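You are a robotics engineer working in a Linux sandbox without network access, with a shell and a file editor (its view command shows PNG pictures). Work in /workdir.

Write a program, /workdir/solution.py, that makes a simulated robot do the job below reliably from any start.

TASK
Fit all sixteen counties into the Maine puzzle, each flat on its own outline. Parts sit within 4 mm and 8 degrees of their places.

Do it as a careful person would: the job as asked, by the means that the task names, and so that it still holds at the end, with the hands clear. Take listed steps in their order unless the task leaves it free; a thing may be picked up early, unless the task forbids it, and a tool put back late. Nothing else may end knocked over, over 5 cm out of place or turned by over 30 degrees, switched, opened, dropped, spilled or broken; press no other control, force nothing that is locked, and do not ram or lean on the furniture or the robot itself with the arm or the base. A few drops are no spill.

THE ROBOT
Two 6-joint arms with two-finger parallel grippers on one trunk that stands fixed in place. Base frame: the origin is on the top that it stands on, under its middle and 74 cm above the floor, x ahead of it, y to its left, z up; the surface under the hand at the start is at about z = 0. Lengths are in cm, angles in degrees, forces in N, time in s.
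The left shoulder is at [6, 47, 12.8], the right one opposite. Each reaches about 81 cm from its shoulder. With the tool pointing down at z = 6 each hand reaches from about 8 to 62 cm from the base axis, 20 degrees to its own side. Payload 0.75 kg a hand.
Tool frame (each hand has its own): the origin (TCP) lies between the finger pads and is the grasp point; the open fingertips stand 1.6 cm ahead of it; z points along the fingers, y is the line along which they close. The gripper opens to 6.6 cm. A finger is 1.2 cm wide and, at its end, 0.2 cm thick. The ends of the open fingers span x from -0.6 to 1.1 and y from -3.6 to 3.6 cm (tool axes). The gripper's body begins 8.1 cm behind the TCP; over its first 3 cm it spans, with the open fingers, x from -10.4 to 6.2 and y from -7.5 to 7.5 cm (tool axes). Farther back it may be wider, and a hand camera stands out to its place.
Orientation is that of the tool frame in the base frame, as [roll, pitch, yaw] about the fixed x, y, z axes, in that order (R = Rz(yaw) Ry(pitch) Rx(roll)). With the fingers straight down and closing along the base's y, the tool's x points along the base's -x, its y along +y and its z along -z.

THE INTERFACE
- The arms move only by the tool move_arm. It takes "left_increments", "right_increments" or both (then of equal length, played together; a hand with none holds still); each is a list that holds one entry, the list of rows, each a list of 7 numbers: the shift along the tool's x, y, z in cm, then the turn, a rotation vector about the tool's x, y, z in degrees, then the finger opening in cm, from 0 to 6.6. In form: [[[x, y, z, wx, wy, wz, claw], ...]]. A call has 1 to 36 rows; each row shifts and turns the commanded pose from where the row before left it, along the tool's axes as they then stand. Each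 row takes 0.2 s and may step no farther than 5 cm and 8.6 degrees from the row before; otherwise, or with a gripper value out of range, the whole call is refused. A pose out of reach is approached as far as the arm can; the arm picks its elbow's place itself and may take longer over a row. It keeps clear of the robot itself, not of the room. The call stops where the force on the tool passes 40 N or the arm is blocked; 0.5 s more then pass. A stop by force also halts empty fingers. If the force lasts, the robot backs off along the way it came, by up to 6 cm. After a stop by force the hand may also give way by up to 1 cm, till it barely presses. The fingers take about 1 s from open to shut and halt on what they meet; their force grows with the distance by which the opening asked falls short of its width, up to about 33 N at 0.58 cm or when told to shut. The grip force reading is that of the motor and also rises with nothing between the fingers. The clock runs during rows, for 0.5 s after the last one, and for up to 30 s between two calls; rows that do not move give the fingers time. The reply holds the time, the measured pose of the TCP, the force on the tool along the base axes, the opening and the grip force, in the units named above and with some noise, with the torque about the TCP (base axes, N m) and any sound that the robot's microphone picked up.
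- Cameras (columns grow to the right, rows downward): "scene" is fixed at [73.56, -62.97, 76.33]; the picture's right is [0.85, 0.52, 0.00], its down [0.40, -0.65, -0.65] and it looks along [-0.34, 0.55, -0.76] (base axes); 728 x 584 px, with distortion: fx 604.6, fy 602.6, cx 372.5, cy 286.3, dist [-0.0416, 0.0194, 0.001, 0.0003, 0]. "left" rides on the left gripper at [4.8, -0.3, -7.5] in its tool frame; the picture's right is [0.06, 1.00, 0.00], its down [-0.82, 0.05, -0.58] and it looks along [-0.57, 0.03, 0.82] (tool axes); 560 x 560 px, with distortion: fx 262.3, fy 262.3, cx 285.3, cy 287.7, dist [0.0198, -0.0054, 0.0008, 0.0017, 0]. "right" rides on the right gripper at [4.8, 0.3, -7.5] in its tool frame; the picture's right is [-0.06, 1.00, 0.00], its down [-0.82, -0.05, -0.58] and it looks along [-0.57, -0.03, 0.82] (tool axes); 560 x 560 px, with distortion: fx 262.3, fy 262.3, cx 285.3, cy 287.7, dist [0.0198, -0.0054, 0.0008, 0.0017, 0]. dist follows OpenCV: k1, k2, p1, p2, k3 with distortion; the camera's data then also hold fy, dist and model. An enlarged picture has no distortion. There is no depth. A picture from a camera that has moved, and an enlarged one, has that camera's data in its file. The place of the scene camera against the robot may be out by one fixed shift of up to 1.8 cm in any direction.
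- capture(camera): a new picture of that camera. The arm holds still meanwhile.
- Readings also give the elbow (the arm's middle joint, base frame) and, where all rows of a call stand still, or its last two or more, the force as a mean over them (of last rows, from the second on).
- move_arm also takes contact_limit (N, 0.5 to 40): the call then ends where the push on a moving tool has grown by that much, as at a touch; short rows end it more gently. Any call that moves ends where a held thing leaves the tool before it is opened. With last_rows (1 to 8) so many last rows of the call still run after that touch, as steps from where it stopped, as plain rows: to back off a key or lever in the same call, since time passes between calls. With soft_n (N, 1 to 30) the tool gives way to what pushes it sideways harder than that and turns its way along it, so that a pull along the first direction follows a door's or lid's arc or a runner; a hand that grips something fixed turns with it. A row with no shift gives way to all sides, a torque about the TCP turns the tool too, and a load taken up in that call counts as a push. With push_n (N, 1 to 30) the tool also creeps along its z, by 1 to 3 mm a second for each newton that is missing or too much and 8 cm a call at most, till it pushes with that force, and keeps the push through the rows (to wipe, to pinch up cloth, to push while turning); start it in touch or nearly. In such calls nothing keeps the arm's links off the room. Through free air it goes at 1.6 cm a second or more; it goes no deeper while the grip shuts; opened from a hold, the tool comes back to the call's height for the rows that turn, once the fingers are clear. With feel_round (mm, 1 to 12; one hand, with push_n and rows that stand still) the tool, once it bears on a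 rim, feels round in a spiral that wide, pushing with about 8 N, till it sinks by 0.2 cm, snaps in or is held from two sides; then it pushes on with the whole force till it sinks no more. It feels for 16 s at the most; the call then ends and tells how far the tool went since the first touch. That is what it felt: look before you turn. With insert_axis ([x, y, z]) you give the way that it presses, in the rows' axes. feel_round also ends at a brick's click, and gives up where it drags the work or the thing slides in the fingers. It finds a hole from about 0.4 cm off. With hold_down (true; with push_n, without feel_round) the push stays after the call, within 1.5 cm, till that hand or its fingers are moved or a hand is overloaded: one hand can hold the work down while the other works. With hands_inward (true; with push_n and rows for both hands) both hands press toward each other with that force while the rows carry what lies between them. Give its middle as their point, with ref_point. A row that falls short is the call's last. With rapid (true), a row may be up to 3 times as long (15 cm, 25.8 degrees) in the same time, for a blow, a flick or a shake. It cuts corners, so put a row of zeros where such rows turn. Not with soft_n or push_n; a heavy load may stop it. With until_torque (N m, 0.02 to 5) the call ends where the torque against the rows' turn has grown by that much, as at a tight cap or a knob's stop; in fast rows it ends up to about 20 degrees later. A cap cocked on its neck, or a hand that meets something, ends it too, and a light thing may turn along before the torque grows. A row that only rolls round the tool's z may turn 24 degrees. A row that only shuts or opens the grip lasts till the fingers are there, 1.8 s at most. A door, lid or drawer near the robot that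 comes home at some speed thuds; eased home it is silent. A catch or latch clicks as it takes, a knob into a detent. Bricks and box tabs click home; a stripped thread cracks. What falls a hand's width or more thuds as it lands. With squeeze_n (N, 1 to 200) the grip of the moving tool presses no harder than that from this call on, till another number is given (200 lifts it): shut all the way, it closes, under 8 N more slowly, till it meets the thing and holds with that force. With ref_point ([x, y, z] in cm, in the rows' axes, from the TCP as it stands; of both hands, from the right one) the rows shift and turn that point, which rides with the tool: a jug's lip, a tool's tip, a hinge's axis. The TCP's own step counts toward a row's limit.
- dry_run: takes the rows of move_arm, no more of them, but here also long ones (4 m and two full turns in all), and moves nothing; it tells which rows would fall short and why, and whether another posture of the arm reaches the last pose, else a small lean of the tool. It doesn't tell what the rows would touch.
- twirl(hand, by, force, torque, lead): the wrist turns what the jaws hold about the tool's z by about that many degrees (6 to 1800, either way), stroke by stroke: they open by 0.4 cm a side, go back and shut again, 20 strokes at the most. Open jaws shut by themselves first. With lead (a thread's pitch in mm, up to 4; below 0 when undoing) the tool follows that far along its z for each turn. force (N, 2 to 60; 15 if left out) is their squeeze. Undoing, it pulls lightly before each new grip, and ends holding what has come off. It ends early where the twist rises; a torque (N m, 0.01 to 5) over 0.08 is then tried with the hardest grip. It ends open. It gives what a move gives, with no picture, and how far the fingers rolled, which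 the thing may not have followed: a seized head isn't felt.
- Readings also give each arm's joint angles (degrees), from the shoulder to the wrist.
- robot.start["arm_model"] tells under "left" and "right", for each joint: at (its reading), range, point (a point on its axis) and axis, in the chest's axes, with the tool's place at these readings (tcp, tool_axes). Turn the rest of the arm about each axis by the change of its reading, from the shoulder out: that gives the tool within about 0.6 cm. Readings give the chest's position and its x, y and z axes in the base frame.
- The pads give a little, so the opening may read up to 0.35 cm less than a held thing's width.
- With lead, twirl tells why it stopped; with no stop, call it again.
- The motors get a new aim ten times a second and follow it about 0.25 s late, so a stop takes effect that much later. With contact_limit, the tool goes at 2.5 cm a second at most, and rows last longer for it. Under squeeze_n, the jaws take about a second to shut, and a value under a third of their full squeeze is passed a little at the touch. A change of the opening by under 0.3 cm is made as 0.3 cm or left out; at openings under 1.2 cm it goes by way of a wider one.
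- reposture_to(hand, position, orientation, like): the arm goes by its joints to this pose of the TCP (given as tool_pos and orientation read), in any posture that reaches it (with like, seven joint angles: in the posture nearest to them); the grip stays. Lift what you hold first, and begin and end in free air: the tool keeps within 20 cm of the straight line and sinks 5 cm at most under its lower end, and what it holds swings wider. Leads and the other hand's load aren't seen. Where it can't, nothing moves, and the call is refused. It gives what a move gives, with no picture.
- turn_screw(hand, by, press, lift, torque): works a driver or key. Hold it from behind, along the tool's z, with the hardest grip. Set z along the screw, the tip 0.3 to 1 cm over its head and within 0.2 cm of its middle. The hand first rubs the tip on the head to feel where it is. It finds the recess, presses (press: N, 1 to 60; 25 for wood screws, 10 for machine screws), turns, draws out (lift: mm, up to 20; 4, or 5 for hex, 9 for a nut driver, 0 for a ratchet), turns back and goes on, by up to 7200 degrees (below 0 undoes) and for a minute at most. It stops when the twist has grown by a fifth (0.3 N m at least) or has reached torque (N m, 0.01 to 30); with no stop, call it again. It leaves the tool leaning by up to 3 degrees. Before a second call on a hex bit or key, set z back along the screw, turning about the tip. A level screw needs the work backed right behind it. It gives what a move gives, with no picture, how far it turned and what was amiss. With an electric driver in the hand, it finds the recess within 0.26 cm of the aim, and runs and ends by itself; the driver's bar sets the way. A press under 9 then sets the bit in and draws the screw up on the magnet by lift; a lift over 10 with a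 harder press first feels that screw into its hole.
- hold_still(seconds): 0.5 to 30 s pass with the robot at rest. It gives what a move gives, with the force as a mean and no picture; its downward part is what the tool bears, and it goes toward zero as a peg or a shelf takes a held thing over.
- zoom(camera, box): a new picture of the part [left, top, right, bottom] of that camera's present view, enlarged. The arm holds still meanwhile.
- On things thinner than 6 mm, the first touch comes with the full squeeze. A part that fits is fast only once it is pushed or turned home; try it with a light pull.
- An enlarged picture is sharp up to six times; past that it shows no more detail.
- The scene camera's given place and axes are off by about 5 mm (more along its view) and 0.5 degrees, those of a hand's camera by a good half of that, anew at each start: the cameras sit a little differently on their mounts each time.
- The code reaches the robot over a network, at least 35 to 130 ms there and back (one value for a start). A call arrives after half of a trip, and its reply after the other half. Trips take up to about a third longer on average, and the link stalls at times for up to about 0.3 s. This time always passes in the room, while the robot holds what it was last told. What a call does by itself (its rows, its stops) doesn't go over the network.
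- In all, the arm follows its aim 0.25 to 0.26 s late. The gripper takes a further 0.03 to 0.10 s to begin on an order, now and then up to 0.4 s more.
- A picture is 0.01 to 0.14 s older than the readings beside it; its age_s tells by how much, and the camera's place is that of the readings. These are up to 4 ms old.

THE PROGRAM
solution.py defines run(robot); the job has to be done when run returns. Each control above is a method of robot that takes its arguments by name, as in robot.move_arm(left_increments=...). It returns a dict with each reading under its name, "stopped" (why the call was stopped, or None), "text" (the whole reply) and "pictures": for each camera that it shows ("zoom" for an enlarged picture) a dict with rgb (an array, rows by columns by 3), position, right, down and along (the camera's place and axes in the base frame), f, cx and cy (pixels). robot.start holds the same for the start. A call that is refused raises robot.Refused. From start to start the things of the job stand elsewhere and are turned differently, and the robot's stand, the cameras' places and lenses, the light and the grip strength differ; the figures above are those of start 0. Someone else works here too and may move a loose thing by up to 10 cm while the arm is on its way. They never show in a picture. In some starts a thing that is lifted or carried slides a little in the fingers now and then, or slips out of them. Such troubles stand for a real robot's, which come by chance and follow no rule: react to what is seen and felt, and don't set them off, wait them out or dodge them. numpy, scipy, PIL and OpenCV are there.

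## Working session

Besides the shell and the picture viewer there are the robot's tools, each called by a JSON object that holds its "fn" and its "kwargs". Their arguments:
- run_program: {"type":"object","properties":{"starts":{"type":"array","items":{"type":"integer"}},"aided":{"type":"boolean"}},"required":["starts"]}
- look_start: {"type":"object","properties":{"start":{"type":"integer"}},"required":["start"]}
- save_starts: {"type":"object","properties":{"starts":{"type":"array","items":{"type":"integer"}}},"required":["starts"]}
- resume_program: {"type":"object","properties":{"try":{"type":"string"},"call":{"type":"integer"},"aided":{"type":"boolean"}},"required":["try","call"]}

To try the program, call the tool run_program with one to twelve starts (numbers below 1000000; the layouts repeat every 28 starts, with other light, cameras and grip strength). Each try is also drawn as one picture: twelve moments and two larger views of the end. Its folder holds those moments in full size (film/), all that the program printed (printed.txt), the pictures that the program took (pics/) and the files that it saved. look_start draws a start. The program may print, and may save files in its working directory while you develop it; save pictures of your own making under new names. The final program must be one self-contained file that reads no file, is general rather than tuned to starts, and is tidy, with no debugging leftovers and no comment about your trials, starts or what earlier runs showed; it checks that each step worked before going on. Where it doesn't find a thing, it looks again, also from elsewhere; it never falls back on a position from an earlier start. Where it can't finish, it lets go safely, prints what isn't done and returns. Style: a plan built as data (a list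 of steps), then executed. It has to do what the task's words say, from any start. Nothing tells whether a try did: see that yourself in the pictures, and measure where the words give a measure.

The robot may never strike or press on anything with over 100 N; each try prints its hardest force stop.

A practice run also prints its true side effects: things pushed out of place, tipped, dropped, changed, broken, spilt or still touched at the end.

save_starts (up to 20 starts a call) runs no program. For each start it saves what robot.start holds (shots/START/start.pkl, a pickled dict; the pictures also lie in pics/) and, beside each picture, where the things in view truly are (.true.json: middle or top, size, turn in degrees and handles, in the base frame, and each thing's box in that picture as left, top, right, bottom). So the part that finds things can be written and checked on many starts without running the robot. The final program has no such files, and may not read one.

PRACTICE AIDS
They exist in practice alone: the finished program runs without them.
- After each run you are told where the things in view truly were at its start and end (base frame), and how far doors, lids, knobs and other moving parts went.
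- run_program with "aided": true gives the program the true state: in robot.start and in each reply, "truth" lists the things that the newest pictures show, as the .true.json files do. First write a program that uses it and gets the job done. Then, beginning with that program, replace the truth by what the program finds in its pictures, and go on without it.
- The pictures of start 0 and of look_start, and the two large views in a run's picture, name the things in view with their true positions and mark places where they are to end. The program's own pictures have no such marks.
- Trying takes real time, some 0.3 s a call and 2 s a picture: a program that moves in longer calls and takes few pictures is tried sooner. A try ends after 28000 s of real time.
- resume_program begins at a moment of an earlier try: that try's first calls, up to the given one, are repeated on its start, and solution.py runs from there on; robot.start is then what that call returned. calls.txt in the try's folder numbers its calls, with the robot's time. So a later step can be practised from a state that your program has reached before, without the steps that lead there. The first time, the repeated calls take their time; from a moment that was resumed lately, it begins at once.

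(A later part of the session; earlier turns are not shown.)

```bash
cd /workdir && cat src/p6_job.py
```

```text
# ------------------------------------------------------------------------------------------------ the job

class Job(Workplace):
    """The steps of the plan. Each tells whether it worked, or raises a Setback."""

    # Setting up.

    def park(self):
        for arm in self.arms.values():
            arm.order = WIDE_OPEN
            arm.travel(PARKED) if arm.aim_known else arm.reposture(PARKED)
        return all(np.abs(arm.joints - PARKED).max() < 8 for arm in self.arms.values())

    def find_frame(self):
        """Finds the frame, takes it for the world's origin and places the scene camera against it."""
        view = self.look(self.scene)
        ahead = apply(self.arms["right"].base, (42, 0, 0))[:2]
        frame, _ = spot_frame(view, ahead - 25, ahead + 25)
        self.scene.balance(view, frame)
        self.scene.pose = inverse(frame) @ self.scene.pose
        for arm in self.arms.values():
            arm.base = inverse(frame) @ arm.base
            arm.refresh()
        given = self.scene.pose
        view = self.look(self.scene, WHOLE_FRAME)
        self.scene.pose = locate_camera([view], self.frame, [2] * 6, (1.5, 0.8, 0.4, 0.2, 0.12, 0.1)).pose
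        quarters = [self.look(self.scene, at_height(FRAME / 2 + corner / 2, FRAME_TOP)) for corner in FRAME]
        fit = locate_camera(quarters, self.frame, [2] * 6, (0.15, 0.1, 0.07))
        self.scene.pose = fit.pose if fit.good(0.7, 200) else given
        return fit.good(0.7, 200)

    def view_from(self, arm, place, lean, roll, aside):
        """What the hand's camera shows from that place over the frame, or None if the hand does not get there."""
        place = apply(self.frame, np.multiply(place, (-arm.side, 1, 1)))
        poses = (arm.leaning(place, lean + more, arm.side * roll, arm.side * aside) for more in range(0, 40, 5))
        q = next((q for q in map(arm.joints_for, poses) if q is not None), None)
        if q is None:
            return None
        self.make_way(arm)
        arm.travel(q)
        return self.look(arm.camera)

    def balance(self, hand):
        """Takes the colour cast out of the hand's camera."""
        view = self.view_from(self.arms[hand], *MAT_VIEW)
        note('balance', hand, pic=(view, []))  #D
        return view is not None and self.arms[hand].camera.balance(view)

    def calibrate(self, hand):
        """Looks at the frame from several sides to learn where the hand truly is."""
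        arm = self.arms[hand]
        note('gains', arm.camera.gains, self.scene.gains)  #D
        for viewpoint in FRAME_VIEWS:
            view = self.view_from(arm, *viewpoint)
            if view is None or not self.track_frame():
                continue
            reaches = (3, 2.2, 1.5, 1, 0.6, 0.35, 0.2, 0.12, 0.1)[0 if len(arm.sightings) < 3 else 2:]
            fit = locate_camera([view], self.frame, [4] * 3 + [2] * 3, reaches)
            note('calib', hand, fit.count, round(fit.share, 2), step_between(view.pose, fit.pose))  #D
            if fit.good(0.8, 150):
                arm.learn(fit)
        return len(arm.sightings) >= 5

    def survey(self):
        return self.find([piece for piece in self.pieces.values() if not piece.found])

    # Handling.

    def approach(self, arm, piece, grasp):
        """Brings the open hand over the piece and looks whether that still lies as it did."""
        self.make_way(arm)
        balls = self.obstacles(piece)
        arm.order = next((opening for opening in (PICK_OPENING, 2.6, 2.2)
                          if gripper_gap(piece.pose @ grasp, opening, balls) > 0.4), TIGHT_OPENING)
        arm.held, arm.aim_known, expected = inverse(grasp), False, piece.pose
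        arm.travel(piece.pose)
        piece.seated = False
        if not (self.is_over_frame(piece) and self.measure(arm, piece, SURE)
                or self.identify(piece, arm.camera, piece.pose[:3, 3])):
            raise Setback(f"{piece.name} is gone")
        if not alike(expected, piece.pose, 15, 20, 2):
            raise Setback(f"{piece.name} lies otherwise than it did")

    def pick(self, arm, piece, grasp):
        """Takes the piece by its knob."""
        self.approach(arm, piece, grasp)
        arm.move(lifted(piece.pose, 1.8))
        arm.settle(lifted(piece.pose, 1.8), (3, 3, 4, 0.2, 0.2, 0.5), 4)
        if not (self.is_over_frame(piece) and self.measure(arm, piece, SURE)
                or self.resight(arm, piece, (1.5, 1.5, 5, 0.4, 0.4, 0.3), (0.4, 0.25) + FINE)):
            raise Setback(f"{piece.name} is not seen between the fingers")
        arm.move(piece.pose, 0.6)
        arm.settle(piece.pose, (2, 2, 4, 0.15, 0.12, 0.17), 5)
        note('at grasp', arm.error(piece.pose))  #D
        arm.grip(0.0)
        note('width', arm.width)  #D
        if not EMPTY_WIDTH < arm.width < 1.5:
            piece.found = False
            raise Setback(f"the fingers missed the knob of {piece.name}")
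        arm.load, arm.held, arm.taken_at = piece, inverse(arm.tool) @ piece.pose, arm.joints
        arm.held[1, 3] = inverse(grasp)[1, 3]
        piece.pose = arm.tool @ arm.held

    def carry(self, arm, target):
        """Takes the load to above the target and measures how it sits in the hand there."""
        arm.travel(target)
        if any(self.resight(arm, arm.load, (2, 2, 5, 0.2, 0.2, 0.2), reaches + FINE)
               for reaches in ((0.5, 0.3), (1.2, 0.8, 0.5, 0.3))):
            arm.held = inverse(arm.tool) @ arm.load.pose

    def release(self, arm):
        """Opens the fingers a little and rises clear of the knobs."""
        arm.load = None
        arm.grip(TIGHT_OPENING)
        arm.rise()

    def set_down(self, arm, place):
        self.carry(arm, place)
        arm.move(lifted(place, 0.6))
        arm.settle(lifted(place, 0.6), (2, 2, 5, 0.3, 0.3, 0.3), 3)
        with contextlib.suppress(Setback):
            arm.move(place, 0.4, free=False)
        self.release(arm)

    def set_aside(self, arm):
        """Sets the load down on a free place, or failing that where it was taken from."""
        piece, grasp = arm.load, inverse(arm.held)
        places = itertools.islice(self.free_places(piece, [arm]), 200)
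        with contextlib.suppress(Setback):
            self.set_down(arm, min(places, key=lambda T: self.costs(arm, piece, T, PICK_OPENING, [grasp])[0]))
        if arm.load:
            with contextlib.suppress(Setback):
                arm.travel(arm.taken_at)
                arm.drive([arm.taken_at], 0.5, free=False)

    def free_hands(self):
        """Lets go of what a hand still holds: at its goal if it has got there, or else out of the way."""
        for arm in self.arms.values():
            if arm.load and not self.is_nearly_there(arm.load):
                self.set_aside(arm)
            if arm.order < TIGHT_OPENING:
                self.release(arm)
        return True

    def lower(self, arm, piece):
        """Sinks the piece into the recess where it has most room."""
        self.carry(arm, self.frame @ self.way_in(piece)[0])
        if not self.track_frame():
            raise Setback("the frame is not seen")
        tilt = np.degrees(0.12 / piece.radius)
        for _ in range(3):
            above = self.frame @ lifted(self.way_in(piece)[0], 1.45)
            arm.move(above)
            arm.settle(above, (tilt, tilt, 1.0, 0.15, 0.15, 0.25), 4)
            self.inspect(arm, piece)
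            entry, space = self.way_in(piece)
            note('way in', entry[:2, 3] - piece.goal[:2, 3], round(space, 2))  #D
            if space < -0.15:
                raise Setback(f"there is no room for {piece.name}")
            slack = np.clip(0.4 * space, 0.04, 0.1)
            tolerance = (tilt, tilt, np.degrees(0.7 * slack / piece.radius), slack, slack, 0.15)
            arm.settle(self.frame @ lifted(entry, 1.0), tolerance, 10)
            note('hover', arm.error(self.frame @ lifted(entry, 1.0)))  #D
            for _ in range(3):
                sunk = self.frame @ lifted(entry, HOVER)
                for _ in range(4):
                    arm.nudge(sunk, tolerance, free=False)
                    note('lowered', arm.error(sunk))  #D
                    if arm.error(sunk)[5] > -0.15:
                        break
                self.inspect(arm, piece)
                if self.height_over_floor(piece) < 0.45:
                    return
        raise Setback(f"{piece.name} does not go in")

    def slide(self, arm, piece):
        """Slides the piece to its goal, just over the floor; loose neighbours give way to it."""
        tilt = np.degrees(0.12 / piece.radius)
        tolerance = np.array([tilt, tilt, np.degrees(0.05 / piece.radius), 0.04, 0.04, 0.1])
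        for _ in range(2):
            target = self.frame @ lifted(piece.goal, HOVER)
            if np.all(np.abs(arm.error(target)[2:]) < 1.6 * tolerance[2:]):
                break
            arm.settle(target, tolerance, 6, level=False)
            self.inspect(arm, piece)

    def place(self, piece):
        """Brings the piece to its goal, by way of a free place if need be; tells whether it lies there."""
        for _ in range(3):
            if not piece.found and not self.find([piece]):
                return False
            arm, grasp, stopover = self.choose(piece)
            self.pick(arm, piece, grasp)
            if stopover is not None:
                self.set_down(arm, stopover)
                continue
            if self.is_nearly_there(piece):
                self.inspect(arm, piece)
            else:
                self.lower(arm, piece)
            self.slide(arm, piece)
            self.release(arm)
            self.inspect(arm, piece)
            piece.seated = self.is_seated(piece)
            break
        return piece.seated

    def make_room(self, piece):
        """Sets right the neighbours that narrow the piece's place most."""
        lost = [other for other in self.near(piece, self.frame @ piece.home, 0.5) if not other.found]
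        if lost:
            self.find(lost)
        for _ in range(2):
            space = self.way_in(piece)[1]
            if space > 0.06:
                return
            gains = {other: self.way_in(piece, other)[1] - space
                     for other in self.near(piece, self.frame @ piece.home, 0.5)}
            note('room', round(space, 3), {other.name: round(gain, 3) for other, gain in gains.items() if gain > .003})  #D
            other = max(gains, key=gains.get, default=None)
            if other is None or gains[other] < 0.012:
                return
            self.place(other)

    def fit(self, name):
        piece = self.pieces[name]
        if not piece.seated:
            if not self.is_nearly_there(piece):
                self.make_room(piece)
            self.place(piece)
        return piece.seated

    def seems_seated(self, piece):
        seen = self.refit_flat(piece, [self.look(self.scene, piece.surroundings(1))])
        note('review', piece.name, round(piece.last_share, 2), seen, self.is_seated(piece), step_between(piece.home, self.in_frame(piece))[2:5])  #D
        return seen and self.is_seated(piece)

    def review(self):
        """Looks the puzzle over with the scene camera; a piece that seems out of place gets a look from close by."""
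        self.make_way()
        self.track_frame()
        for piece in [piece for piece in self.pieces.values() if piece.seated and not self.seems_seated(piece)]:
            piece.seated = False
            with contextlib.suppress(Setback):
                arm, grasp, _ = self.choose(piece)
                self.approach(arm, piece, grasp)
                piece.seated = self.is_seated(piece)
            note('second look', piece.name, piece.seated)  #D
        if all(map(self.lies_in_recess, self.pieces.values())):
            for piece in self.pieces.values():
                piece.goal = piece.home
        return True


# A step that fits a county does nothing where that one is in place, so each round also mends what came before.
FITTING = [("fit", name) for name in LEANINGS]
PLAN = [("park",), ("find_frame",),
        ("balance", "right"), ("calibrate", "right"), ("balance", "left"), ("calibrate", "left"), ("survey",),
        *FITTING[:7], ("review",), *FITTING[:13], ("review",),
        *FITTING, ("review",), *FITTING, ("review",), *FITTING, ("park",)]
ESSENTIAL = {"find_frame", "calibrate"}
TRIES = 4


def carry_out(robot, job, step, arguments):
    """Tries a step until it works, each time with empty hands; tells whether it did."""
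    for _ in range(TRIES):
        try:
            if job.free_hands() and getattr(job, step)(*arguments):
                return True
        except (Setback, robot.Refused) as trouble:
            print(f"{' '.join([step, *arguments])}: {trouble}")
            note('SETBACK', step, *arguments, trouble)  #D
    return False


def run(robot):
    job = Job(robot)
    start_log(robot, job)  #D
    for step, *arguments in PLAN:
        done = carry_out(robot, job, step, arguments)
        note('STEP', step, *arguments, done, round(robot.clock))  #D
        if not done and step in ESSENTIAL:
            print(f"Stopped: the step {step} does not work.")
            break
    left_out = [piece.name for piece in job.pieces.values() if not piece.seated]
    print("Not in place: " + ", ".join(left_out) if left_out else "All sixteen counties are in place.")
```

```bash
cd /workdir && cat src/p5_place.py
```

```text
# ------------------------------------------------------------------------------------------ the work area

PARKED = np.array([62.0, -35.0, 125.0, 0.0, 75.0, 0.0])
# Where a hand looks at the frame from: place (x toward its own side), lean, roll, heading of the lean.
FRAME_VIEWS = [((2, 10, 15), 15, 0, 0), ((6, 6, 10), 20, 80, 25), ((-4, 9, 9), 25, 160, 0), ((2, -3, 9), 35, 150, -20),
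               ((8, 0, 8), 5, -80, 0), ((3, 4, 8), 30, -155, 35), ((-1, 12, 7), 5, -30, 0), ((20, 6, 16), 15, 20, 0)]
MAT_VIEW = ((30, 8, 16), 5, 0, 0)
LOOKOUTS = np.array([(25, 0, 80, 0, 85, 0), (48, 10, 68, 0, 85, 0), (0, 5, 75, 0, 85, 0), (55, -25, 105, 0, 100, 90)])
TABLE = np.array([-60.0, -25.0]), np.array([60.0, 46.0])
WHOLE_FRAME = at_height(1.15 * FRAME, FRAME_TOP)
# The share of its edges that a piece has to show.
SURE, DOUBTFUL = 0.74, 0.55


class Workplace:
    """What lies where, and the ways of finding that out."""

    def __init__(self, robot):
        self.scene = Camera(robot, "scene")
        self.arms = {hand: Arm(robot, hand) for hand in ("right", "left")}
        self.pieces = {name: Piece(name) for name in LEANINGS}
        self.frame = np.eye(4)

    def others(self, piece=None):
        return [other for other in self.pieces.values() if other is not piece and other.pose is not None]

    def near(self, piece, T, margin):
        return [other for other in self.others(piece)
                if np.linalg.norm(other.pose[:2, 3] - T[:2, 3]) < piece.radius + other.radius + margin]

    def beside(self, piece):
        return list(filter(self.lies_in_recess, self.near(piece, piece.pose, 4)))

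    def loads(self):
        return [arm.load for arm in self.arms.values() if arm.load]

    def in_frame(self, piece):
        return inverse(self.frame) @ piece.pose

    def height_over_floor(self, piece):
        """How far the highest point of the piece's underside lies over the floor of the frame."""
        return apply(piece.pose, at_height(piece.outline, 0))[:, 2].max() - FLOOR

    def is_over_frame(self, piece):
        return signed_distance(FRAME, self.in_frame(piece)[:3, 3]) < 0

    def lies_in_recess(self, piece):
        return (piece.found and piece not in self.loads() and self.height_over_floor(piece) < 0.3
                and signed_distance(RIM, self.in_frame(piece)[:3, 3]) < 0)

    def is_seated(self, piece):
        error = step_between(piece.home, self.in_frame(piece))
        return self.lies_in_recess(piece) and np.linalg.norm(error[3:5]) < 0.3 and abs(error[2]) < 5

    def is_nearly_there(self, piece):
        return piece.found and self.height_over_floor(piece) < 0.45 and alike(piece.goal, self.in_frame(piece), 10, 6, 0.5)

    def ground(self, points):
        """The height on which a piece would lie at each point."""
        local = apply(inverse(self.frame), points)
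        return np.select([signed_distance(RIM, local) < 0, signed_distance(FRAME, local) < 0,
                          signed_distance(MAT, points) < 0], [FLOOR, FRAME_TOP, MAT_TOP], 0.0)

    def lies_level(self, piece, T, margin):
        """Whether the piece at T keeps off the others and has its middle on the highest ground under it."""
        outline = piece.footprint(T)
        under = self.ground(at_height(sample_outline(grown(outline, margin), 0.5, 0)[0], 0))
        gaps = (min(signed_distance(outline, other).min(), signed_distance(other, outline).min())
                for other in map(Piece.footprint, self.near(piece, T, 2 * margin)))
        return self.ground(knob_solid(T, margin)).min() >= under.max() and all(gap > 2 * margin for gap in gaps)

    def make_way(self, arm=None):
        for other in self.arms.values():
            if other is not arm and np.abs(other.joints - PARKED).max() > 8:
                other.travel(PARKED)

    # Views.

    def look(self, camera, points=None):
        """A view less what the arms cover."""
        view = camera.look(points)
        return view.without([solid for arm in self.arms.values()
                             for solid in (arm.solids()[:2] if camera is arm.camera else arm.solids(0.2))])

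    def view_of(self, piece, view, T):
        """The view less the knobs of the pieces near T and less what a hand holds, other than this piece."""
        knobs = [knob_solid(other.pose) for other in self.near(piece, T, 4) if other.found]
        return view.without(knobs).without_pieces([(load, load.pose) for load in self.loads() if load is not piece], 0.2)

    def fit_piece(self, piece, views, spread, reaches):
        views = [self.view_of(piece, view, piece.pose) for view in views]
        return Fit(piece_edges(piece), views, piece.pose, spread, reaches)

    def refit_flat(self, piece, views):
        """Refines the pose of a piece that lies in the recess; tells whether it is seen there."""
        piece.pose = flat_pose(*piece.pose[:2, 3], FLOOR, yaw_of(piece.pose))
        fit = self.fit_piece(piece, views, (0.001, 0.001, 1.5, 0.12, 0.12, 0.001), (0.25,) + FINE)
        note('      flat', piece.name, fit.count, round(fit.share, 2), step_between(piece.pose, fit.pose)[2:5], step_between(self.frame @ piece.goal, fit.pose)[2:5]) if np.abs(step_between(piece.pose, fit.pose)[3:5]).max() > .04 or (fit.share < .65 and fit.in_view > 25) else 0  #D
        if fit.good(0.65, 25):
            piece.pose = fit.pose
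        piece.last_share = fit.share  #D
        return fit.good(0.65, 25)

    # The frame.

    def move_frame(self, T):
        """Notes the frame's new pose; what lies in it goes along."""
        for piece in filter(self.lies_in_recess, self.others()):
            piece.pose = T @ self.in_frame(piece)
        self.frame = T

    def fit_frame(self, view, guess, reaches):
        placed = [(piece, guess @ self.in_frame(piece) if self.lies_in_recess(piece) else piece.pose)
                  for piece in self.others() if piece.found]
        return Fit(frame_edges, [view.without_pieces(placed, 0.15)], guess, (0.001, 0.001, 3, 1, 1, 0.001), reaches)

    def track_frame(self):
        """Finds the frame again with the scene camera; tells whether it does."""
        view = self.look(self.scene, apply(self.frame, WHOLE_FRAME))
        fit = self.fit_frame(view, self.frame, (0.6, 0.45, 0.3, 0.15, 0.1))
        if not fit.good(0.6, 60):
            rough, _ = spot_frame(self.look(self.scene), self.frame[:2, 3] - 15, self.frame[:2, 3] + 15)
            view = self.look(self.scene, apply(rough, WHOLE_FRAME))
            fit = self.fit_frame(view, rough, (1.5, 0.8, 0.4, 0.2, 0.12, 0.1))
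        note('track', fit.count, round(fit.share, 2), step_between(self.frame, fit.pose)[2:5])  #D
        if fit.good(0.6, 60):
            self.move_frame(fit.pose)
        return fit.good(0.6, 60)

    # The pieces.

    def identify(self, piece, camera, around, share=SURE, count=25):
        """Looks closely near that point; tells whether the piece is there: level, on other pieces or askew.

        A doubtful match will do where it agrees with what was seen before.
        """
        level = pose(position=[*around[:2], self.ground(around)])
        view = self.view_of(piece, self.look(camera, piece.surroundings(2, level)), level)
        fit = recognise(view, piece, [level], 1.2)
        note('identify', piece.name, camera.name, fit and (fit.count, round(fit.share, 2), brief(fit.pose)), pic=(view, [(piece, fit.pose)] if fit else []))  #D
        if fit and not (fit.good(DOUBTFUL, count) and self.lies_level(piece, fit.pose, 0.15)):
            fit = recognise(view, piece, [level], 5)
            note('   loose', fit.count, round(fit.share, 2), brief(fit.pose))  #D
            if not fit.good(0.9, count):
                planes = [lifted(level, height) for height in (THICKNESS, 1.6, KNOB_TOP) if camera is not self.scene]
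                planes += [stepped(level, [*np.degrees(0.7 / piece.radius) * rot("z", heading)[:, 0], 0, 0, 0.35])
                           for heading in range(0, 360, 45)]
                askew = recognise(view, piece, planes, 5)
                note('   askew', askew and (askew.count, round(askew.share, 2), brief(askew.pose)))  #D
                if askew and askew.good(max(0.85, fit.share + 0.08), count):
                    fit = askew
        if fit and piece.found and alike(piece.pose, fit.pose, 8, 5, 0.6):
            share = DOUBTFUL
        piece.found = fit is not None and fit.good(share, count)
        if piece.found:
            piece.pose = fit.pose
        return piece.found

    def search(self, camera, pieces, share=SURE):
        """Seeks the pieces in all that the camera shows, the large ones first; returns those not found."""
        view = self.look(camera)
        for piece in sorted(pieces, key=lambda piece: -piece.area):
            known = [(other, other.pose) for other in self.others() if other.found and other.colour == piece.colour]
            count = 0.4 * len(sample_outline(piece.outline, EDGE_PITCH, 0.1)[0])
            guesses = spot_piece(view.without_pieces(known, 0.1), piece, *TABLE, MAT_TOP, 0.2, 3)
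            for guess in guesses + [piece.pose] * (piece.pose is not None and camera is self.scene):
                if self.identify(piece, camera, guess[:3, 3], share, count):
                    break
        return [piece for piece in pieces if not piece.found]

    def find(self, pieces):
        """Seeks the pieces with the scene camera, then from above with the hands' cameras; tells if all are found.

        At last a doubtful match will do, since the hand looks again before it takes hold.
        """
        self.make_way()
        self.track_frame()
        missing = self.search(self.scene, pieces)
        for lookout, arm in itertools.product(LOOKOUTS, self.arms.values()):
            if missing:
                self.make_way(arm)
                arm.order = WIDE_OPEN
                arm.travel(np.float64(lookout))
                missing = self.search(arm.camera, missing)
        if missing:
            self.make_way()
            missing = self.search(self.scene, missing, DOUBTFUL)
        for piece in missing:
            piece.pose = None
        return not missing

    def resight(self, arm, piece, spread, reaches):
        """Refines the piece's pose with the hand's camera; tells whether it is seen there."""
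        view = self.look(arm.camera, piece.surroundings(1))
        fit = self.fit_piece(piece, [view], spread, reaches)
        note('resight', piece.name, fit.count, round(fit.share, 2), step_between(piece.pose, fit.pose), pic=(view, [(piece, fit.pose)]))  #D
        if fit.good(0.55, 10):
            piece.pose = fit.pose
        return fit.good(0.55, 10)

    def look_round(self, piece):
        """The scene camera's view of the piece; brings the frame and the pieces beside it up to date by that."""
        view = self.look(self.scene, piece.surroundings(4))
        fit = self.fit_frame(view, self.frame, FINE)
        note('frame', fit.count, round(fit.share, 2), step_between(self.frame, fit.pose)[2:5])  #D
        if fit.good(0.7, 100):
            self.move_frame(fit.pose)
        elif fit.in_view > 30 and fit.share < 0.5:
            self.track_frame()
        for other in self.beside(piece):
            self.refit_flat(other, [view])
        return view

    def look_down(self, arm, piece):
        """The hand camera's view of the piece; corrects the arm's model by the puzzle round it."""
        view = self.look(arm.camera)
        rest, edges = view.without_pieces([(piece, piece.pose)], 0.25), puzzle_edges(self.beside(piece), self.frame)
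        fits = []
        for doubt in (0.12, 0.4, 0.9):
            spread, reaches = [1.7 * doubt] * 3 + [doubt] * 3, (2 * doubt + 0.1, doubt + 0.12) + FINE
            fits.append(locate_camera([rest], self.frame, spread, reaches, edges))
            if fits[-1].good(0.8, 100):
                break
        fit = max(fits, key=lambda fit: fit.count)
        note('camera', fit.count, round(fit.share, 2), step_between(view.pose, fit.pose), 'elbow', round(arm.joints[2]), *([len(fits)] if len(fits) > 1 else []))  #D
        if fit.good(0.55, 25):
            view.pose = fit.pose
            arm.correct(fit.pose)
        return view

    def measure(self, arm, piece, share=0.6):
        """Refines the pose of a piece over the puzzle with two cameras; tells whether it is seen there."""
        wide, close = self.look_round(piece), self.look_down(arm, piece)
        for views, reaches in itertools.product(([close, wide], [close]), ((0.3,), (0.9, 0.6, 0.3))):
            fit = self.fit_piece(piece, views, (2, 2, 3, 0.2, 0.2, 0.2), reaches + FINE)
            note('piece', len(views), fit.count, round(fit.share, 2), 'vs goal', step_between(self.frame @ piece.goal, fit.pose), 'change', step_between(piece.pose, fit.pose), pic=(close, [(piece, fit.pose)]))  #D
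            if fit.good(share, 5 if arm.load else 20):
                note(pic=(wide, [(piece, fit.pose)]))  #D
                piece.pose = fit.pose
                if arm.load:
                    arm.held = inverse(arm.tool) @ piece.pose
                return True
        note(pic=(wide, [(piece, fit.pose)]))  #D
        return False

    def inspect(self, arm, piece):
        if not self.measure(arm, piece):
            raise Setback(f"{piece.name} is not where it should be")

    # Grasps and free places.

    def obstacles(self, piece):
        """Balls for the knobs and corners of the other pieces, the frame's edge, the arms' feet and the trunk."""
        balls = [[*point, 0] for point in apply(self.frame, at_height(sample_outline(FRAME, 1.0, 0)[0], FRAME_TOP))]
        for other in self.others(piece):
            balls += [[*apply(other.pose, z * UP), 0.6] for z in (1.3, 2.2)]
            balls += [[*corner, 0] for corner in apply(other.pose, at_height(other.outline, THICKNESS))]
        for arm in self.arms.values():
            balls += [[*(arm.root - depth * UP), 7.5] for depth in (0, 5, 10)]
        balls += [[*apply(arm.base, z * UP), 10.0] for z in range(0, 31, 5)]
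        return np.array(balls)

    def costs(self, arm, piece, T, opening, grasps=GRASPS):
        balls = self.obstacles(piece)
        return np.array([grasp_cost(arm, T @ grasp, opening, balls) for grasp in grasps])

    def fitting_costs(self, arm, piece):
        """How awkward each grasp is for lowering the piece, sliding it to its goal and watching it meanwhile."""
        goal, entry = self.frame @ piece.goal, self.frame @ self.way_in(piece)[0]
        costs = np.maximum(*(self.costs(arm, piece, T, TIGHT_OPENING) for T in (goal, entry)))
        for k in np.flatnonzero(np.isfinite(costs)):
            scene_eye = apply(inverse(goal @ GRASPS[k]), self.scene.pose[:3, 3])
            costs[k] += hiding_cost(piece, GRASPS[k], arm.mount[:3, 3], scene_eye)
        return costs

    def free_places(self, piece, arms):
        """Level poses for the piece, apart from the others, those first that are handy for these arms."""
        spots = grid_points((-42, -12), (43, 37), 3, 0).reshape(-1, 3)
        ahead = apply(inverse(arms[0].base), spots)[:, 0]
        spots = spots[(ahead > 24) & (spots[:, 1] > -MAT_HALF[1])]
        strain = sum((np.linalg.norm((spots - arm.root)[:, :2], axis=1) - 42) ** 2 for arm in arms)
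        for spot in spots[np.argsort(strain)]:
            for yaw in range(0, 360, 30):
                T = flat_pose(*spot[:2], self.ground(spot), yaw)
                if self.lies_level(piece, T, 0.9):
                    yield T

    def choose(self, piece):
        """An arm, a grasp and, if it cannot well take the piece straight home, a place to set it down on the way."""
        arms = list(self.arms.values())
        picks = {arm: 0.4 * self.costs(arm, piece, piece.pose, TIGHT_OPENING + 0.4) for arm in arms}
        puts = {arm: self.fitting_costs(arm, piece) for arm in arms}
        options = [((picks[arm] + puts[arm]).min(), arm, (picks[arm] + puts[arm]).argmin(), None) for arm in arms]
        first, second = (min(arms, key=lambda arm: costs[arm].min()) for costs in (picks, puts))
        detour = 2.5
        if min(option[0] for option in options) > picks[first].min() + puts[second].min() + detour:
            firsts, seconds = np.argsort(picks[first])[:30:3], np.argsort(puts[second])[:30:3]
            for T in itertools.islice(self.free_places(piece, (first, second)), 100):
                there, back = (costs[arm][best] + 0.4 * self.costs(arm, piece, T, PICK_OPENING, [GRASPS[k] for k in best])
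                               for arm, costs, best in ((first, picks, firsts), (second, puts, seconds)))
                options.append((there.min() + back.min() + detour, first, firsts[there.argmin()], T))
        cost, arm, index, place = min(options, key=lambda option: option[0])
        note('=====', piece.name, arm.hand, 'lean', round(tilt_of(GRASPS[index] @ pose(POINTING_DOWN))), 'cost', round(cost, 1), place is not None and brief(place))  #D
        if not np.isfinite(cost):
            piece.found = False
            raise Setback(f"no hand can take {piece.name} where it lies")
        return arm, GRASPS[index], place

    def way_in(self, piece, moved=None):
        """The way in between the others as they lie, or as they would with one of them moved to its goal."""
        return way_in(piece, [other.footprint(other.goal if other is moved else self.in_frame(other))
                              for other in self.others(piece) if other.found])
```

```bash
cd /workdir && cat src/p3_arm.py
```

```text
# -------------------------------------------------------------------------------------------------- arms

UPPER_ARM, FOREARM, HAND = 30.59, 30.0, 20.0
ELBOW_KINK = 11.31
WRIST_TO_TOOL = rot("y", 90)
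POINTING_DOWN = rot("y", 180)
JOINT_LOW = np.array([-165, -98, ELBOW_KINK + 9, -160, 8, -166])
JOINT_HIGH = np.array([76, 66, 172, 160, 121, 166])
JOINT_JITTER = np.array([0.07, 0.10, 0.12, 0.06, 0.06, 0.06])
# How far off the model may be: joint zeros, the arm's foot (turn, shift), the camera on its mount (turn, shift).
MODEL_SPREAD = np.array([4.0] * 6 + [1.0] * 3 + [1.5] * 3 + [0.4] * 3 + [0.3] * 3)
WIDE_OPEN, EMPTY_WIDTH = 6.6, 0.45
SAFE_HEIGHT = FLOOR + KNOB_TOP + 1.0


def finger_solids(opening):
    solids = []
    for side in (-1, 1):
        inner = side * opening / 2
        solids.append(np.vstack([box((-0.55, 0.75), (inner, inner + side * 0.25), [1.75]),
                                 box((-2.3, 2.3), (inner, inner + side * 2.7), [-4.5]),
                                 box((-2.3, 2.3), (inner, inner + side * 2.7), [-8.0])]))
    return solids


BODY_SOLIDS = [box((-2.4, 2.4), (-7.5, 7.5), (-7.6, -11)), box((-4, 4), (-4.5, 4.5), (-8, -20)),
               np.vstack([box([4.0], (-1.3, 1.3), (-6.9, -10)), box([5.7], (-1.3, 1.3), [-6.8]),
                          box([6.9], (-1.3, 1.3), (-8.5, -10))]),
               np.vstack([box([-2], (-3, 3), (-9, -15)), box([-10.4], (-3, 3), (-10.5, -15)), box([-7], (-3, 3), [-8.1])])]


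def jacobian(pose_at, q):
    now = pose_at(q)
    return np.array([step_between(now, pose_at(q + 0.01 * row)) / 0.01 for row in np.eye(6)]).T


def picture_pose(picture):
    u, _, v = np.linalg.svd(np.array([picture["right"], picture["down"], picture["along"]]).T)
    return pose(u @ v, picture["position"])


class Camera:
    """Takes undistorted pictures of the whole view or of a part of it."""

    def __init__(self, robot, name):
        self.robot, self.name = robot, name
        picture = robot.start["pictures"][name]
        self.focal, self.centre = picture["f"], np.array([picture["cx"], picture["cy"]])
        self.size = np.array(picture["rgb"].shape[1::-1])
        self.gains = np.ones(3)
        self.pose = picture_pose(picture)

    def pixels(self, points):
        local = apply(inverse(self.pose), points)
        return self.focal * local[..., :2] / np.maximum(local[..., 2:], 0.5) + self.centre

    def look(self, points=None):
        """A view of everything, or an enlarged one that holds the points, with at most 45 pixels to a centimetre."""
        middle, half = self.size / 2, self.size / 2
        if points is not None:
            most = np.clip(45 * np.linalg.norm(points.mean(0) - self.pose[:3, 3]) / self.focal, 1, 6)
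            pixels = np.clip(self.pixels(points), 0, self.size)
            half = half * np.clip((1.1 * np.ptp(pixels, axis=0) / self.size).max(), 1 / most, 1)
            middle = np.clip((pixels.min(0) + pixels.max(0)) / 2, half, self.size - half)
        corners = [int(round(value)) for value in (*(middle - half), *(middle + half))]
        return View(self.robot.zoom(camera=self.name, box=corners)["pictures"]["zoom"], self.pose, self.gains)

    def balance(self, view, T=np.eye(4)):
        """Sets the colour gains so that the mat, which lies at T, comes out grey; tells whether it is in view."""
        pixels = view.project(apply(T, MAT_SPOTS))[None]
        colours = view.colours(pixels)[view.shows(pixels)] + 1
        if len(colours) < 50:
            return False
        odds = colours / np.maximum(WHITE - colours, 1)
        darker = colours.max(1) <= np.percentile(colours.max(1), 70)
        self.gains = self.gains * np.median((odds[:, 1:2] / odds)[darker], 0)
        return True


class Arm:
    """One arm: its kinematic model, corrected by what its camera sees, and moves that allow for friction."""

    def __init__(self, robot, hand):
        self.robot, self.hand = robot, hand
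        self.side = 1 if hand == "right" else -1
        self.shoulder = np.array([6.0, -47.0 * self.side, 12.8])
        self.camera = Camera(robot, hand)
        self.mount = inverse(self.read_pose(robot.start)) @ self.camera.pose
        self.base = np.eye(4)
        self.errors = np.zeros(18)
        self.foot, self.drift = np.eye(4), np.eye(4)
        self.sightings = []
        self.order = WIDE_OPEN
        self.take(robot.start)
        self.aim, self.aim_known = self.joints.copy(), False
        self.bias, self.usual_bias = np.zeros(6), np.zeros(6)
        self.load, self.held, self.taken_at = None, np.eye(4), None

    # The model.

    def read_pose(self, reply):
        angles = reply[self.hand + "_orientation"]
        return pose(Rotation.from_euler("xyz", angles, degrees=True).as_matrix(), reply[self.hand + "_tool_pos"])

    def take(self, reply):
        """Merges the readings of the joints and of the tool's pose."""
        q = np.delete(reply[self.hand + "_joint angles"], 2)
        weights = 1 / np.array([0.03] * 3 + [0.008] * 3)
        slopes = jacobian(lambda joints: self.links(joints)[2], q) * weights[:, None]
        miss = step_between(self.links(q)[2], self.read_pose(reply)) * weights
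        self.joints = q + np.linalg.solve(slopes.T @ slopes + np.eye(6) / 0.04 ** 2, slopes.T @ miss)
        self.width = reply[self.hand + "_width"]
        self.refresh()

    def refresh(self):
        self.foot = self.drift @ self.footing(self.errors)
        self.camera.pose = self.drift @ self.camera_at(self.joints, self.errors)

    def links(self, q):
        """The elbow, the wrist and the tool's pose in the robot's frame, by the uncorrected model."""
        waist = rot("z", self.side * q[0])
        forearm = waist @ rot("y", q[1] + q[2] - 90)
        elbow = self.shoulder + UPPER_ARM * (waist @ rot("y", q[1] + ELBOW_KINK - 90))[:, 0]
        wrist = elbow + FOREARM * forearm[:, 0]
        axes = forearm @ rot("x", self.side * q[3]) @ rot("y", q[4]) @ rot("x", self.side * q[5]) @ WRIST_TO_TOOL
        return elbow, wrist, pose(axes, wrist + HAND * axes[:, 2])

    def solve(self, T):
        wrist = T[:3, 3] - HAND * T[:3, 2] - self.shoulder
        span = np.linalg.norm(wrist)
        if not 2 < span < UPPER_ARM + FOREARM:
            return None
        waist, rise = np.degrees([np.arctan2(wrist[1], wrist[0]), np.arcsin(wrist[2] / span)])
        upper, lower = (np.degrees(np.arccos((a * a + span * span - b * b) / (2 * a * span)))
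                        for a, b in ((UPPER_ARM, FOREARM), (FOREARM, UPPER_ARM)))
        m = (rot("z", waist) @ rot("y", lower - rise)).T @ T[:3, :3] @ WRIST_TO_TOOL.T
        twist, bend, roll = np.degrees([np.arctan2(m[1, 0], -m[2, 0]), np.arccos(np.clip(m[0, 0], -1, 1)),
                                        np.arctan2(m[0, 1], m[0, 2])])
        return np.array([self.side * waist, 90 - ELBOW_KINK - rise - upper, ELBOW_KINK + upper + lower,
                         self.side * twist, bend, self.side * roll])

    def footing(self, errors):
        return stepped(self.base @ pose(position=self.shoulder), errors[6:12]) @ pose(position=-self.shoulder)

    def camera_at(self, q, errors):
        return stepped(self.footing(errors) @ self.links(q + errors[:6])[2] @ self.mount, errors[12:])

    def tool_at(self, q):
        return self.foot @ self.links(q + self.errors[:6])[2]

    @property
    def tool(self):
        return self.tool_at(self.joints)

    @property
    def root(self):
        return apply(self.foot, self.shoulder)

    def joints_for(self, T, slack=0.0):
        """The joint readings at which the tool truly stands at T, or None if it cannot."""
        q = self.solve(inverse(self.foot) @ T)
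        if q is not None:
            q = q - self.errors[:6]
            if np.all(q > JOINT_LOW - slack) and np.all(q < JOINT_HIGH + slack):
                return q
        return None

    def joints_to_bring(self, target):
        """The joint readings at which the load, or else the knob between the fingers, is at the target."""
        q = self.joints_for(target @ inverse(self.held), 3.0)
        if q is None:
            raise Setback("out of reach")
        return q

    def leaning(self, position, lean, roll, aside=0.0):
        """A tool pose that points away from the shoulder by lean and is rolled about its own axis."""
        outward = np.asarray(position) - self.root
        heading = np.degrees(np.arctan2(outward[1], outward[0])) + aside
        return pose(rot("z", heading) @ rot("y", -lean) @ POINTING_DOWN @ rot("z", roll), position)

    def solids(self, margin=0.1):
        """Convex solids that hold the gripper and the arm."""
        elbow, wrist, _ = self.links(self.joints + self.errors[:6])
        foot = self.shoulder * [1, 1, 0]
        chain = apply(self.foot, [foot, self.shoulder, elbow, wrist])
        pad = box((-1, 1), (-1, 1), (-1, 1))
        parts = [apply(self.tool, (solid[:, None] + margin * pad).reshape(-1, 3))
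                 for solid in finger_solids(self.width) + BODY_SOLIDS]
        return parts + [np.vstack([a + 4.5 * pad, b + 4.5 * pad]) for a, b in zip(chain, chain[1:])]

    def correct(self, camera_pose):
        """Shifts the model so that the camera stands where it was found to be. This lasts until the arm travels on."""
        self.drift = camera_pose @ inverse(self.camera_at(self.joints, self.errors))
        self.refresh()
        if self.load:
            self.load.pose = self.tool @ self.held

    def learn(self, fit):
        """Adds a camera pose that was found on the frame, and fits the model to all of them."""
        spread = np.linalg.inv(fit.information + 1e-3 * np.eye(6)) + np.diag([0.03 ** 2] * 3 + [0.012 ** 2] * 3)
        self.sightings.append((self.joints.copy(), fit.pose, np.linalg.cholesky(np.linalg.inv(spread)).T))

        def misses(errors):
            return np.concatenate([weight @ step_between(seen, self.camera_at(q, errors))
                                   for q, seen, weight in self.sightings] + [errors / MODEL_SPREAD])

        self.errors = least_squares(misses, self.errors, x_scale=MODEL_SPREAD).x
        self.refresh()

    # Moves.

    def leverage(self, q):
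        """How far out the weight hangs from the shoulder and from the elbow, in arm's lengths."""
        elbow, wrist, tool = self.links(q)
        weight = 0.35 * elbow + 0.65 * (wrist + 6 * tool[:3, 2])
        outward = rot("z", self.side * q[0])[:, 0]
        return (weight - self.shoulder) @ outward / 50, (weight - elbow) @ outward / 25

    def sag(self, q):
        shoulder, elbow = self.leverage(q)
        return np.array([0, -1.4 * shoulder, -0.45 * elbow, 0, 0, 0])

    def friction(self, q):
        return np.array([0.36, 0.25 + 0.75 * max(self.leverage(q)[0], 0.2), 0.36, 0.14, 0.16, 0.3])

    def send(self, aims, stride=3.5):
        """Takes the commanded joints through these values."""
        rows, before, last = [], self.links(self.aim)[2], self.aim
        for aim in aims:
            for count in itertools.count(1):
                poses = [before] + [self.links(q)[2] for q in np.linspace(last, aim, count + 1)[1:]]
                steps = np.array([step_between(a, b) for a, b in zip(poses, poses[1:])])
                if (np.linalg.norm(steps[:, :3], axis=1).max() < 8.0
                        and np.linalg.norm(steps[:, 3:], axis=1).max() < stride):
                    break
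            rows += [[*map(float, step[3:]), *map(float, step[:3]), self.order] for step in steps]
            before, last = poses[-1], aim
        rows.append([0.0] * 6 + [self.order])
        for first in range(0, len(rows), 36):
            reply = self.robot.move_arm(**{self.hand + "_increments": [rows[first:first + 36]]})
            self.take(reply)
            trouble = reply["stopped"]
            if self.load:
                self.load.pose = self.tool @ self.held
                if self.width < EMPTY_WIDTH:
                    self.load.found, self.load, trouble = False, None, "the piece slipped out"
            if trouble:
                self.aim, self.aim_known, self.bias = self.joints.copy(), False, self.usual_bias.copy()
                raise Setback(trouble)
        self.aim = last

    def drive(self, path, stride=3.5, free=True):
        """Takes the joints through these readings, leading each by its friction; one that stays is left slack.

        What else the joints lag by is learnt from moves in free air. That changes as the command travels.
        """
        before, aims = self.joints, []
        for q in path:
            aims.append(q + self.sag(q) + self.friction(q) * np.sign(q - before))
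            way, before = np.sign(q - before), q
        change = step_between(self.links(self.aim)[2], self.links(aims[-1] + self.bias)[2])
        travel = np.linalg.norm(change[3:]) + 0.5 * np.linalg.norm(change[:3])
        self.bias = self.usual_bias + np.exp(-travel / 1.5) * (self.bias - self.usual_bias)
        start = self.joints
        self.send([aim + self.bias for aim in aims], stride)
        if free:
            lead, band = self.aim - self.joints - self.sag(self.joints), self.friction(self.joints)
            sliding = (way * (self.joints - start) > 0.07) | (np.abs(self.joints - start) > 2)
            stuck = np.where(way * (path[-1] - self.joints) > 0, lead - 0.85 * way * band,
                             np.clip(self.bias, lead - band, lead + band))
            self.bias = np.where(sliding & (way != 0), lead - way * band, stuck)
            if np.abs(self.bias).max() > 5:
                note('BIAS', self.bias, self.joints)  #D
                self.aim_known, self.bias = False, self.usual_bias.copy()
            self.usual_bias += 0.1 * np.clip(self.bias - self.usual_bias, -1, 1) * sliding

    def reposture(self, q):
        """Goes to these joint readings by an absolute order, after which the commanded pose is known."""
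        T = self.links(q)[2]
        angles = Rotation.from_matrix(T[:3, :3]).as_euler("xyz", degrees=True)
        self.take(self.robot.reposture_to(hand=self.hand, position=T[:3, 3].tolist(), orientation=angles.tolist(),
                                          like=np.insert(q, 2, 0).tolist()))
        self.aim, self.aim_known, self.bias = q, True, self.usual_bias.copy()

    def lowest(self, q):
        """The height of the lowest point of the gripper and its load at these joint readings."""
        points = finger_solids(self.order) + BODY_SOLIDS
        if self.load:
            points.append(apply(self.held, at_height(self.load.outline, 0)))
        return apply(self.tool_at(q), np.vstack(points))[:, 2].min()

    def clear(self, q, height=SAFE_HEIGHT):
        """These joint readings, changed if need be so that the gripper and its load are above that height."""
        rise = height - self.lowest(q)
        if rise <= 0:
            return q
        straight = self.joints_for(lifted(self.tool_at(q), rise), 3.0)
        if straight is not None and straight[2] > JOINT_LOW[2] + 6 and np.abs(straight - q).max() < 4 * rise + 2:
            return straight
        reach = np.linalg.norm((self.tool_at(q)[:3, 3] - self.root)[:2])
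        return q - np.eye(6)[1] * np.degrees(rise / max(reach, 15))

    def rise(self, height=SAFE_HEIGHT):
        if self.lowest(self.joints) < height - 0.3:
            self.drive([self.clear(self.joints, height)], 1.5)

    def travel(self, goal):
        """Rises clear of the knobs and goes across to above the goal: joint readings, or a pose to bring the load to."""
        if not self.aim_known:
            self.rise(SAFE_HEIGHT + 1.5)
            self.reposture(self.joints + self.sag(self.joints))
        self.drift = np.eye(4)
        self.refresh()
        start, end = self.clear(self.joints), self.clear(goal if goal.ndim == 1 else self.joints_to_bring(goal))
        path = [self.clear(joints) for joints in np.linspace(start, end, 2 + int(np.abs(end - start).max() / 12))]
        self.drive(path[0 if self.lowest(self.joints) < SAFE_HEIGHT else 1:], 4.0)

    def error(self, target):
        """The step that takes the load, or else the knob between the fingers, to the target."""
        return step_between(self.tool @ self.held, target)

    def move(self, target, stride=3.5, free=True):
        self.drive([self.joints_to_bring(target)], stride, free)

    def nudge(self, target, tolerance, free=True):
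        """One step toward the target, by the joints that bring it nearest.

        Each joint that has to move adds some jitter, so those that are not needed stay put.
        """
        wanted = self.error(target) / tolerance
        slopes = jacobian(lambda q: self.tool_at(q) @ self.held, self.joints) / np.array(tolerance)[:, None]
        options = []
        for chosen in itertools.product((False, True), repeat=6):
            used = slopes * chosen
            change = np.linalg.solve(used.T @ used + 0.05 * np.eye(6), used.T @ wanted) * chosen
            cost = np.sum((used @ change - wanted) ** 2) + np.sum((used * JOINT_JITTER) ** 2)
            options.append((cost if any(chosen) else np.inf, tuple(change)))
        self.drive([self.joints + min(options)[1]], 0.5, free)

    def settle(self, target, tolerance, tries, level=True):
        """Nudges until the error lies within the tolerance. A tilt takes all joints, so it is put right first."""
        if level and np.any(np.abs(self.error(target)[:2]) > tolerance[:2]):
            self.move(target, 0.5)
        for _ in range(tries):
            note('   e', self.error(target))  #D
            if np.all(np.abs(self.error(target)[2:]) < tolerance[2:]):
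                break
            self.nudge(target, tolerance)

    def grip(self, opening):
        self.order = opening
        self.send([])
```

```bash
cd /workdir && cat src/p4_plan.py; awk 'length>120 && !/#D$/ {print FILENAME": "FNR": "$0}' src/*.py
```

```text
# ---------------------------------------------------------------------------------------------- planning

PICK_OPENING, TIGHT_OPENING = 3.0, 1.9
HOVER = 0.1


def room(outline, others, shifts):
    """How far the outline, in the frame's coordinates, keeps from the rim and the others at each shift."""
    moved = outline + shifts[:, None]
    gaps = [-signed_distance(RIM, moved).max(1), signed_distance(outline, RIM - shifts[:, None]).min(1)]
    for other in others:
        gaps += [signed_distance(other, moved).min(1), signed_distance(outline, other - shifts[:, None]).min(1)]
    return np.min(gaps, 0)


def way_in(piece, others):
    """Where to lower the piece between the others so that it can slide on to its goal, and the room it has there."""
    outline = piece.footprint(piece.goal)
    others = [other for other in others if signed_distance(outline, other).min() < 2]
    shifts = np.vstack([grid_points((-size, -size), (1.01 * size, 1.01 * size), size / 10, 0).reshape(-1, 3)[:, :2]
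                        for size in (0.25, 1.0)])
    rooms = room(outline, others, shifts)
    least = min(0.02, room(outline, others, np.zeros((1, 2)))[0]) - 0.02
    best = next(k for k in np.argsort(0.06 * np.linalg.norm(shifts, axis=1) - np.minimum(rooms, 0.28))
                if room(outline, others, np.linspace((0, 0), shifts[k], 10)).min() >= least)
    return shifted(piece.goal, [*shifts[best], 0]), rooms[best]


def grasp_pose(heading, lean):
    """The tool's pose, in a piece's coordinates, with the knob between the fingertips."""
    axes = rot("z", heading) @ rot("y", -lean) @ POINTING_DOWN
    past_knob = (0.9 - 0.65 * abs(np.sin(np.radians(lean)))) / np.cos(np.radians(lean))
    return pose(axes, 2.0 * UP - axes @ [0.1, 0, 1.75 - past_knob])


GRASPS = [grasp_pose(heading, lean) for lean in (-55, -48, -42, -35, -28, -20, -10, 0, 10, 20, 28, 35, 42, 48, 55)
          for heading in range(0, 360, 10)]


def faces_of(solid):
    return np.unique(ConvexHull(solid).equations.round(4), axis=0)


KNOB_FACES = faces_of(knob_solid(np.eye(4), 0.12))


@functools.lru_cache
def gripper_faces(opening):
    """The faces of the two fingers as one solid, and of the parts of the gripper's body."""
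    return [faces_of(solid) for solid in [np.vstack(finger_solids(opening))] + BODY_SOLIDS]


def covered(eye, points, solids):
    """Which points are hidden from the eye by the convex solids, given by their faces."""
    hidden = np.zeros(len(points), bool)
    for faces in solids:
        slope = (points - eye) @ faces[:, :3].T
        crossing = -(faces[:, :3] @ eye + faces[:, 3]) / (slope + 1e-12)
        hidden |= np.where(slope < 0, crossing, 0).max(1) < np.where(slope > 0, crossing, 1).min(1)
    return hidden


def hiding_cost(piece, grasp, hand_eye, scene_eye):
    """How badly the grasp hides the piece's edge from the two cameras, given in the tool's coordinates."""
    edge = at_height(sample_outline(piece.outline, EDGE_PITCH, 0.1)[0], THICKNESS)
    gripper = gripper_faces(1.2)
    seen = sum(np.sum(~covered(eye, apply(inverse(grasp), edge), solids) & ~covered(apply(grasp, eye), edge, [KNOB_FACES]))
               for eye, solids in ((hand_eye, gripper[:1]), (scene_eye, gripper)))
    return 3 * max(1 - seen / 70, 0) ** 2


def gripper_gap(tool, opening, balls):
    """How far the gripper keeps from these balls (x, y, z, radius)."""
    local = apply(inverse(tool), balls[:, :3])
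    return min(((local @ faces[:, :3].T + faces[:, 3]).max(1) - balls[:, 3]).min() for faces in gripper_faces(opening))


def grasp_cost(arm, tool, opening, balls):
    """How awkward it is for the arm to work at that pose; infinite where it cannot."""
    q = arm.joints_for(tool)
    if q is None or arm.joints_for(lifted(tool, 1.5)) is None:
        return np.inf
    gap = gripper_gap(tool, opening, balls)
    if gap < -0.15 or apply(tool, np.vstack(BODY_SOLIDS))[:, 2].min() < 2.6:
        return np.inf
    limits = np.minimum(q - JOINT_LOW, JOINT_HIGH - q)
    camera_slant = tilt_of(tool @ pose(rot("y", 155)))
    bend = q[2] - ELBOW_KINK
    return ((35 / bend) ** 2 + (26 / bend) ** 4 + (18 / q[4]) ** 2 + np.sum(np.maximum(1 - limits / 8, 0) ** 2) * 2
            + (tilt_of(tool @ pose(POINTING_DOWN)) / 35) ** 2 + (camera_slant / 55) ** 4
            + 4 * max(1 - gap / 0.35, 0) ** 2)
src/p2_vision.py: 29:     return ramp(hue_margin, 4) * ramp(saturation_margin, 0.06) * ramp(hsv[..., 2] - (90 if colour == "blue" else 25), 20)
src/p2_vision.py: 295:     evidence = np.dstack([(along ** 2 - across ** 2).sum(2) * weight, -2 * (across * along).sum(2) * weight, paint * shown])
src/p2_vision.py: 334:     return max(fits, key=lambda fit: (fit.share + 0.2 * knob_seen(view, piece, fit.pose)) * (fit.count > 20), default=None)
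src/p3_arm.py: 31:                np.vstack([box([-2], (-3, 3), (-9, -15)), box([-10.4], (-3, 3), (-10.5, -15)), box([-7], (-3, 3), [-8.1])])]
src/p3_arm.py: 310:         """Rises clear of the knobs and goes across to above the goal: joint readings, or a pose to bring the load to."""
src/p4_plan.py: 69:     seen = sum(np.sum(~covered(eye, apply(inverse(grasp), edge), solids) & ~covered(apply(grasp, eye), edge, [KNOB_FACES]))
src/p5_place.py: 58:         return piece.found and self.height_over_floor(piece) < 0.45 and alike(piece.goal, self.in_frame(piece), 10, 6, 0.5)
src/p5_place.py: 90:         return view.without(knobs).without_pieces([(load, load.pose) for load in self.loads() if load is not piece], 0.2)
src/p5_place.py: 301:                 there, back = (costs[arm][best] + 0.4 * self.costs(arm, piece, T, PICK_OPENING, [GRASPS[k] for k in best])
```

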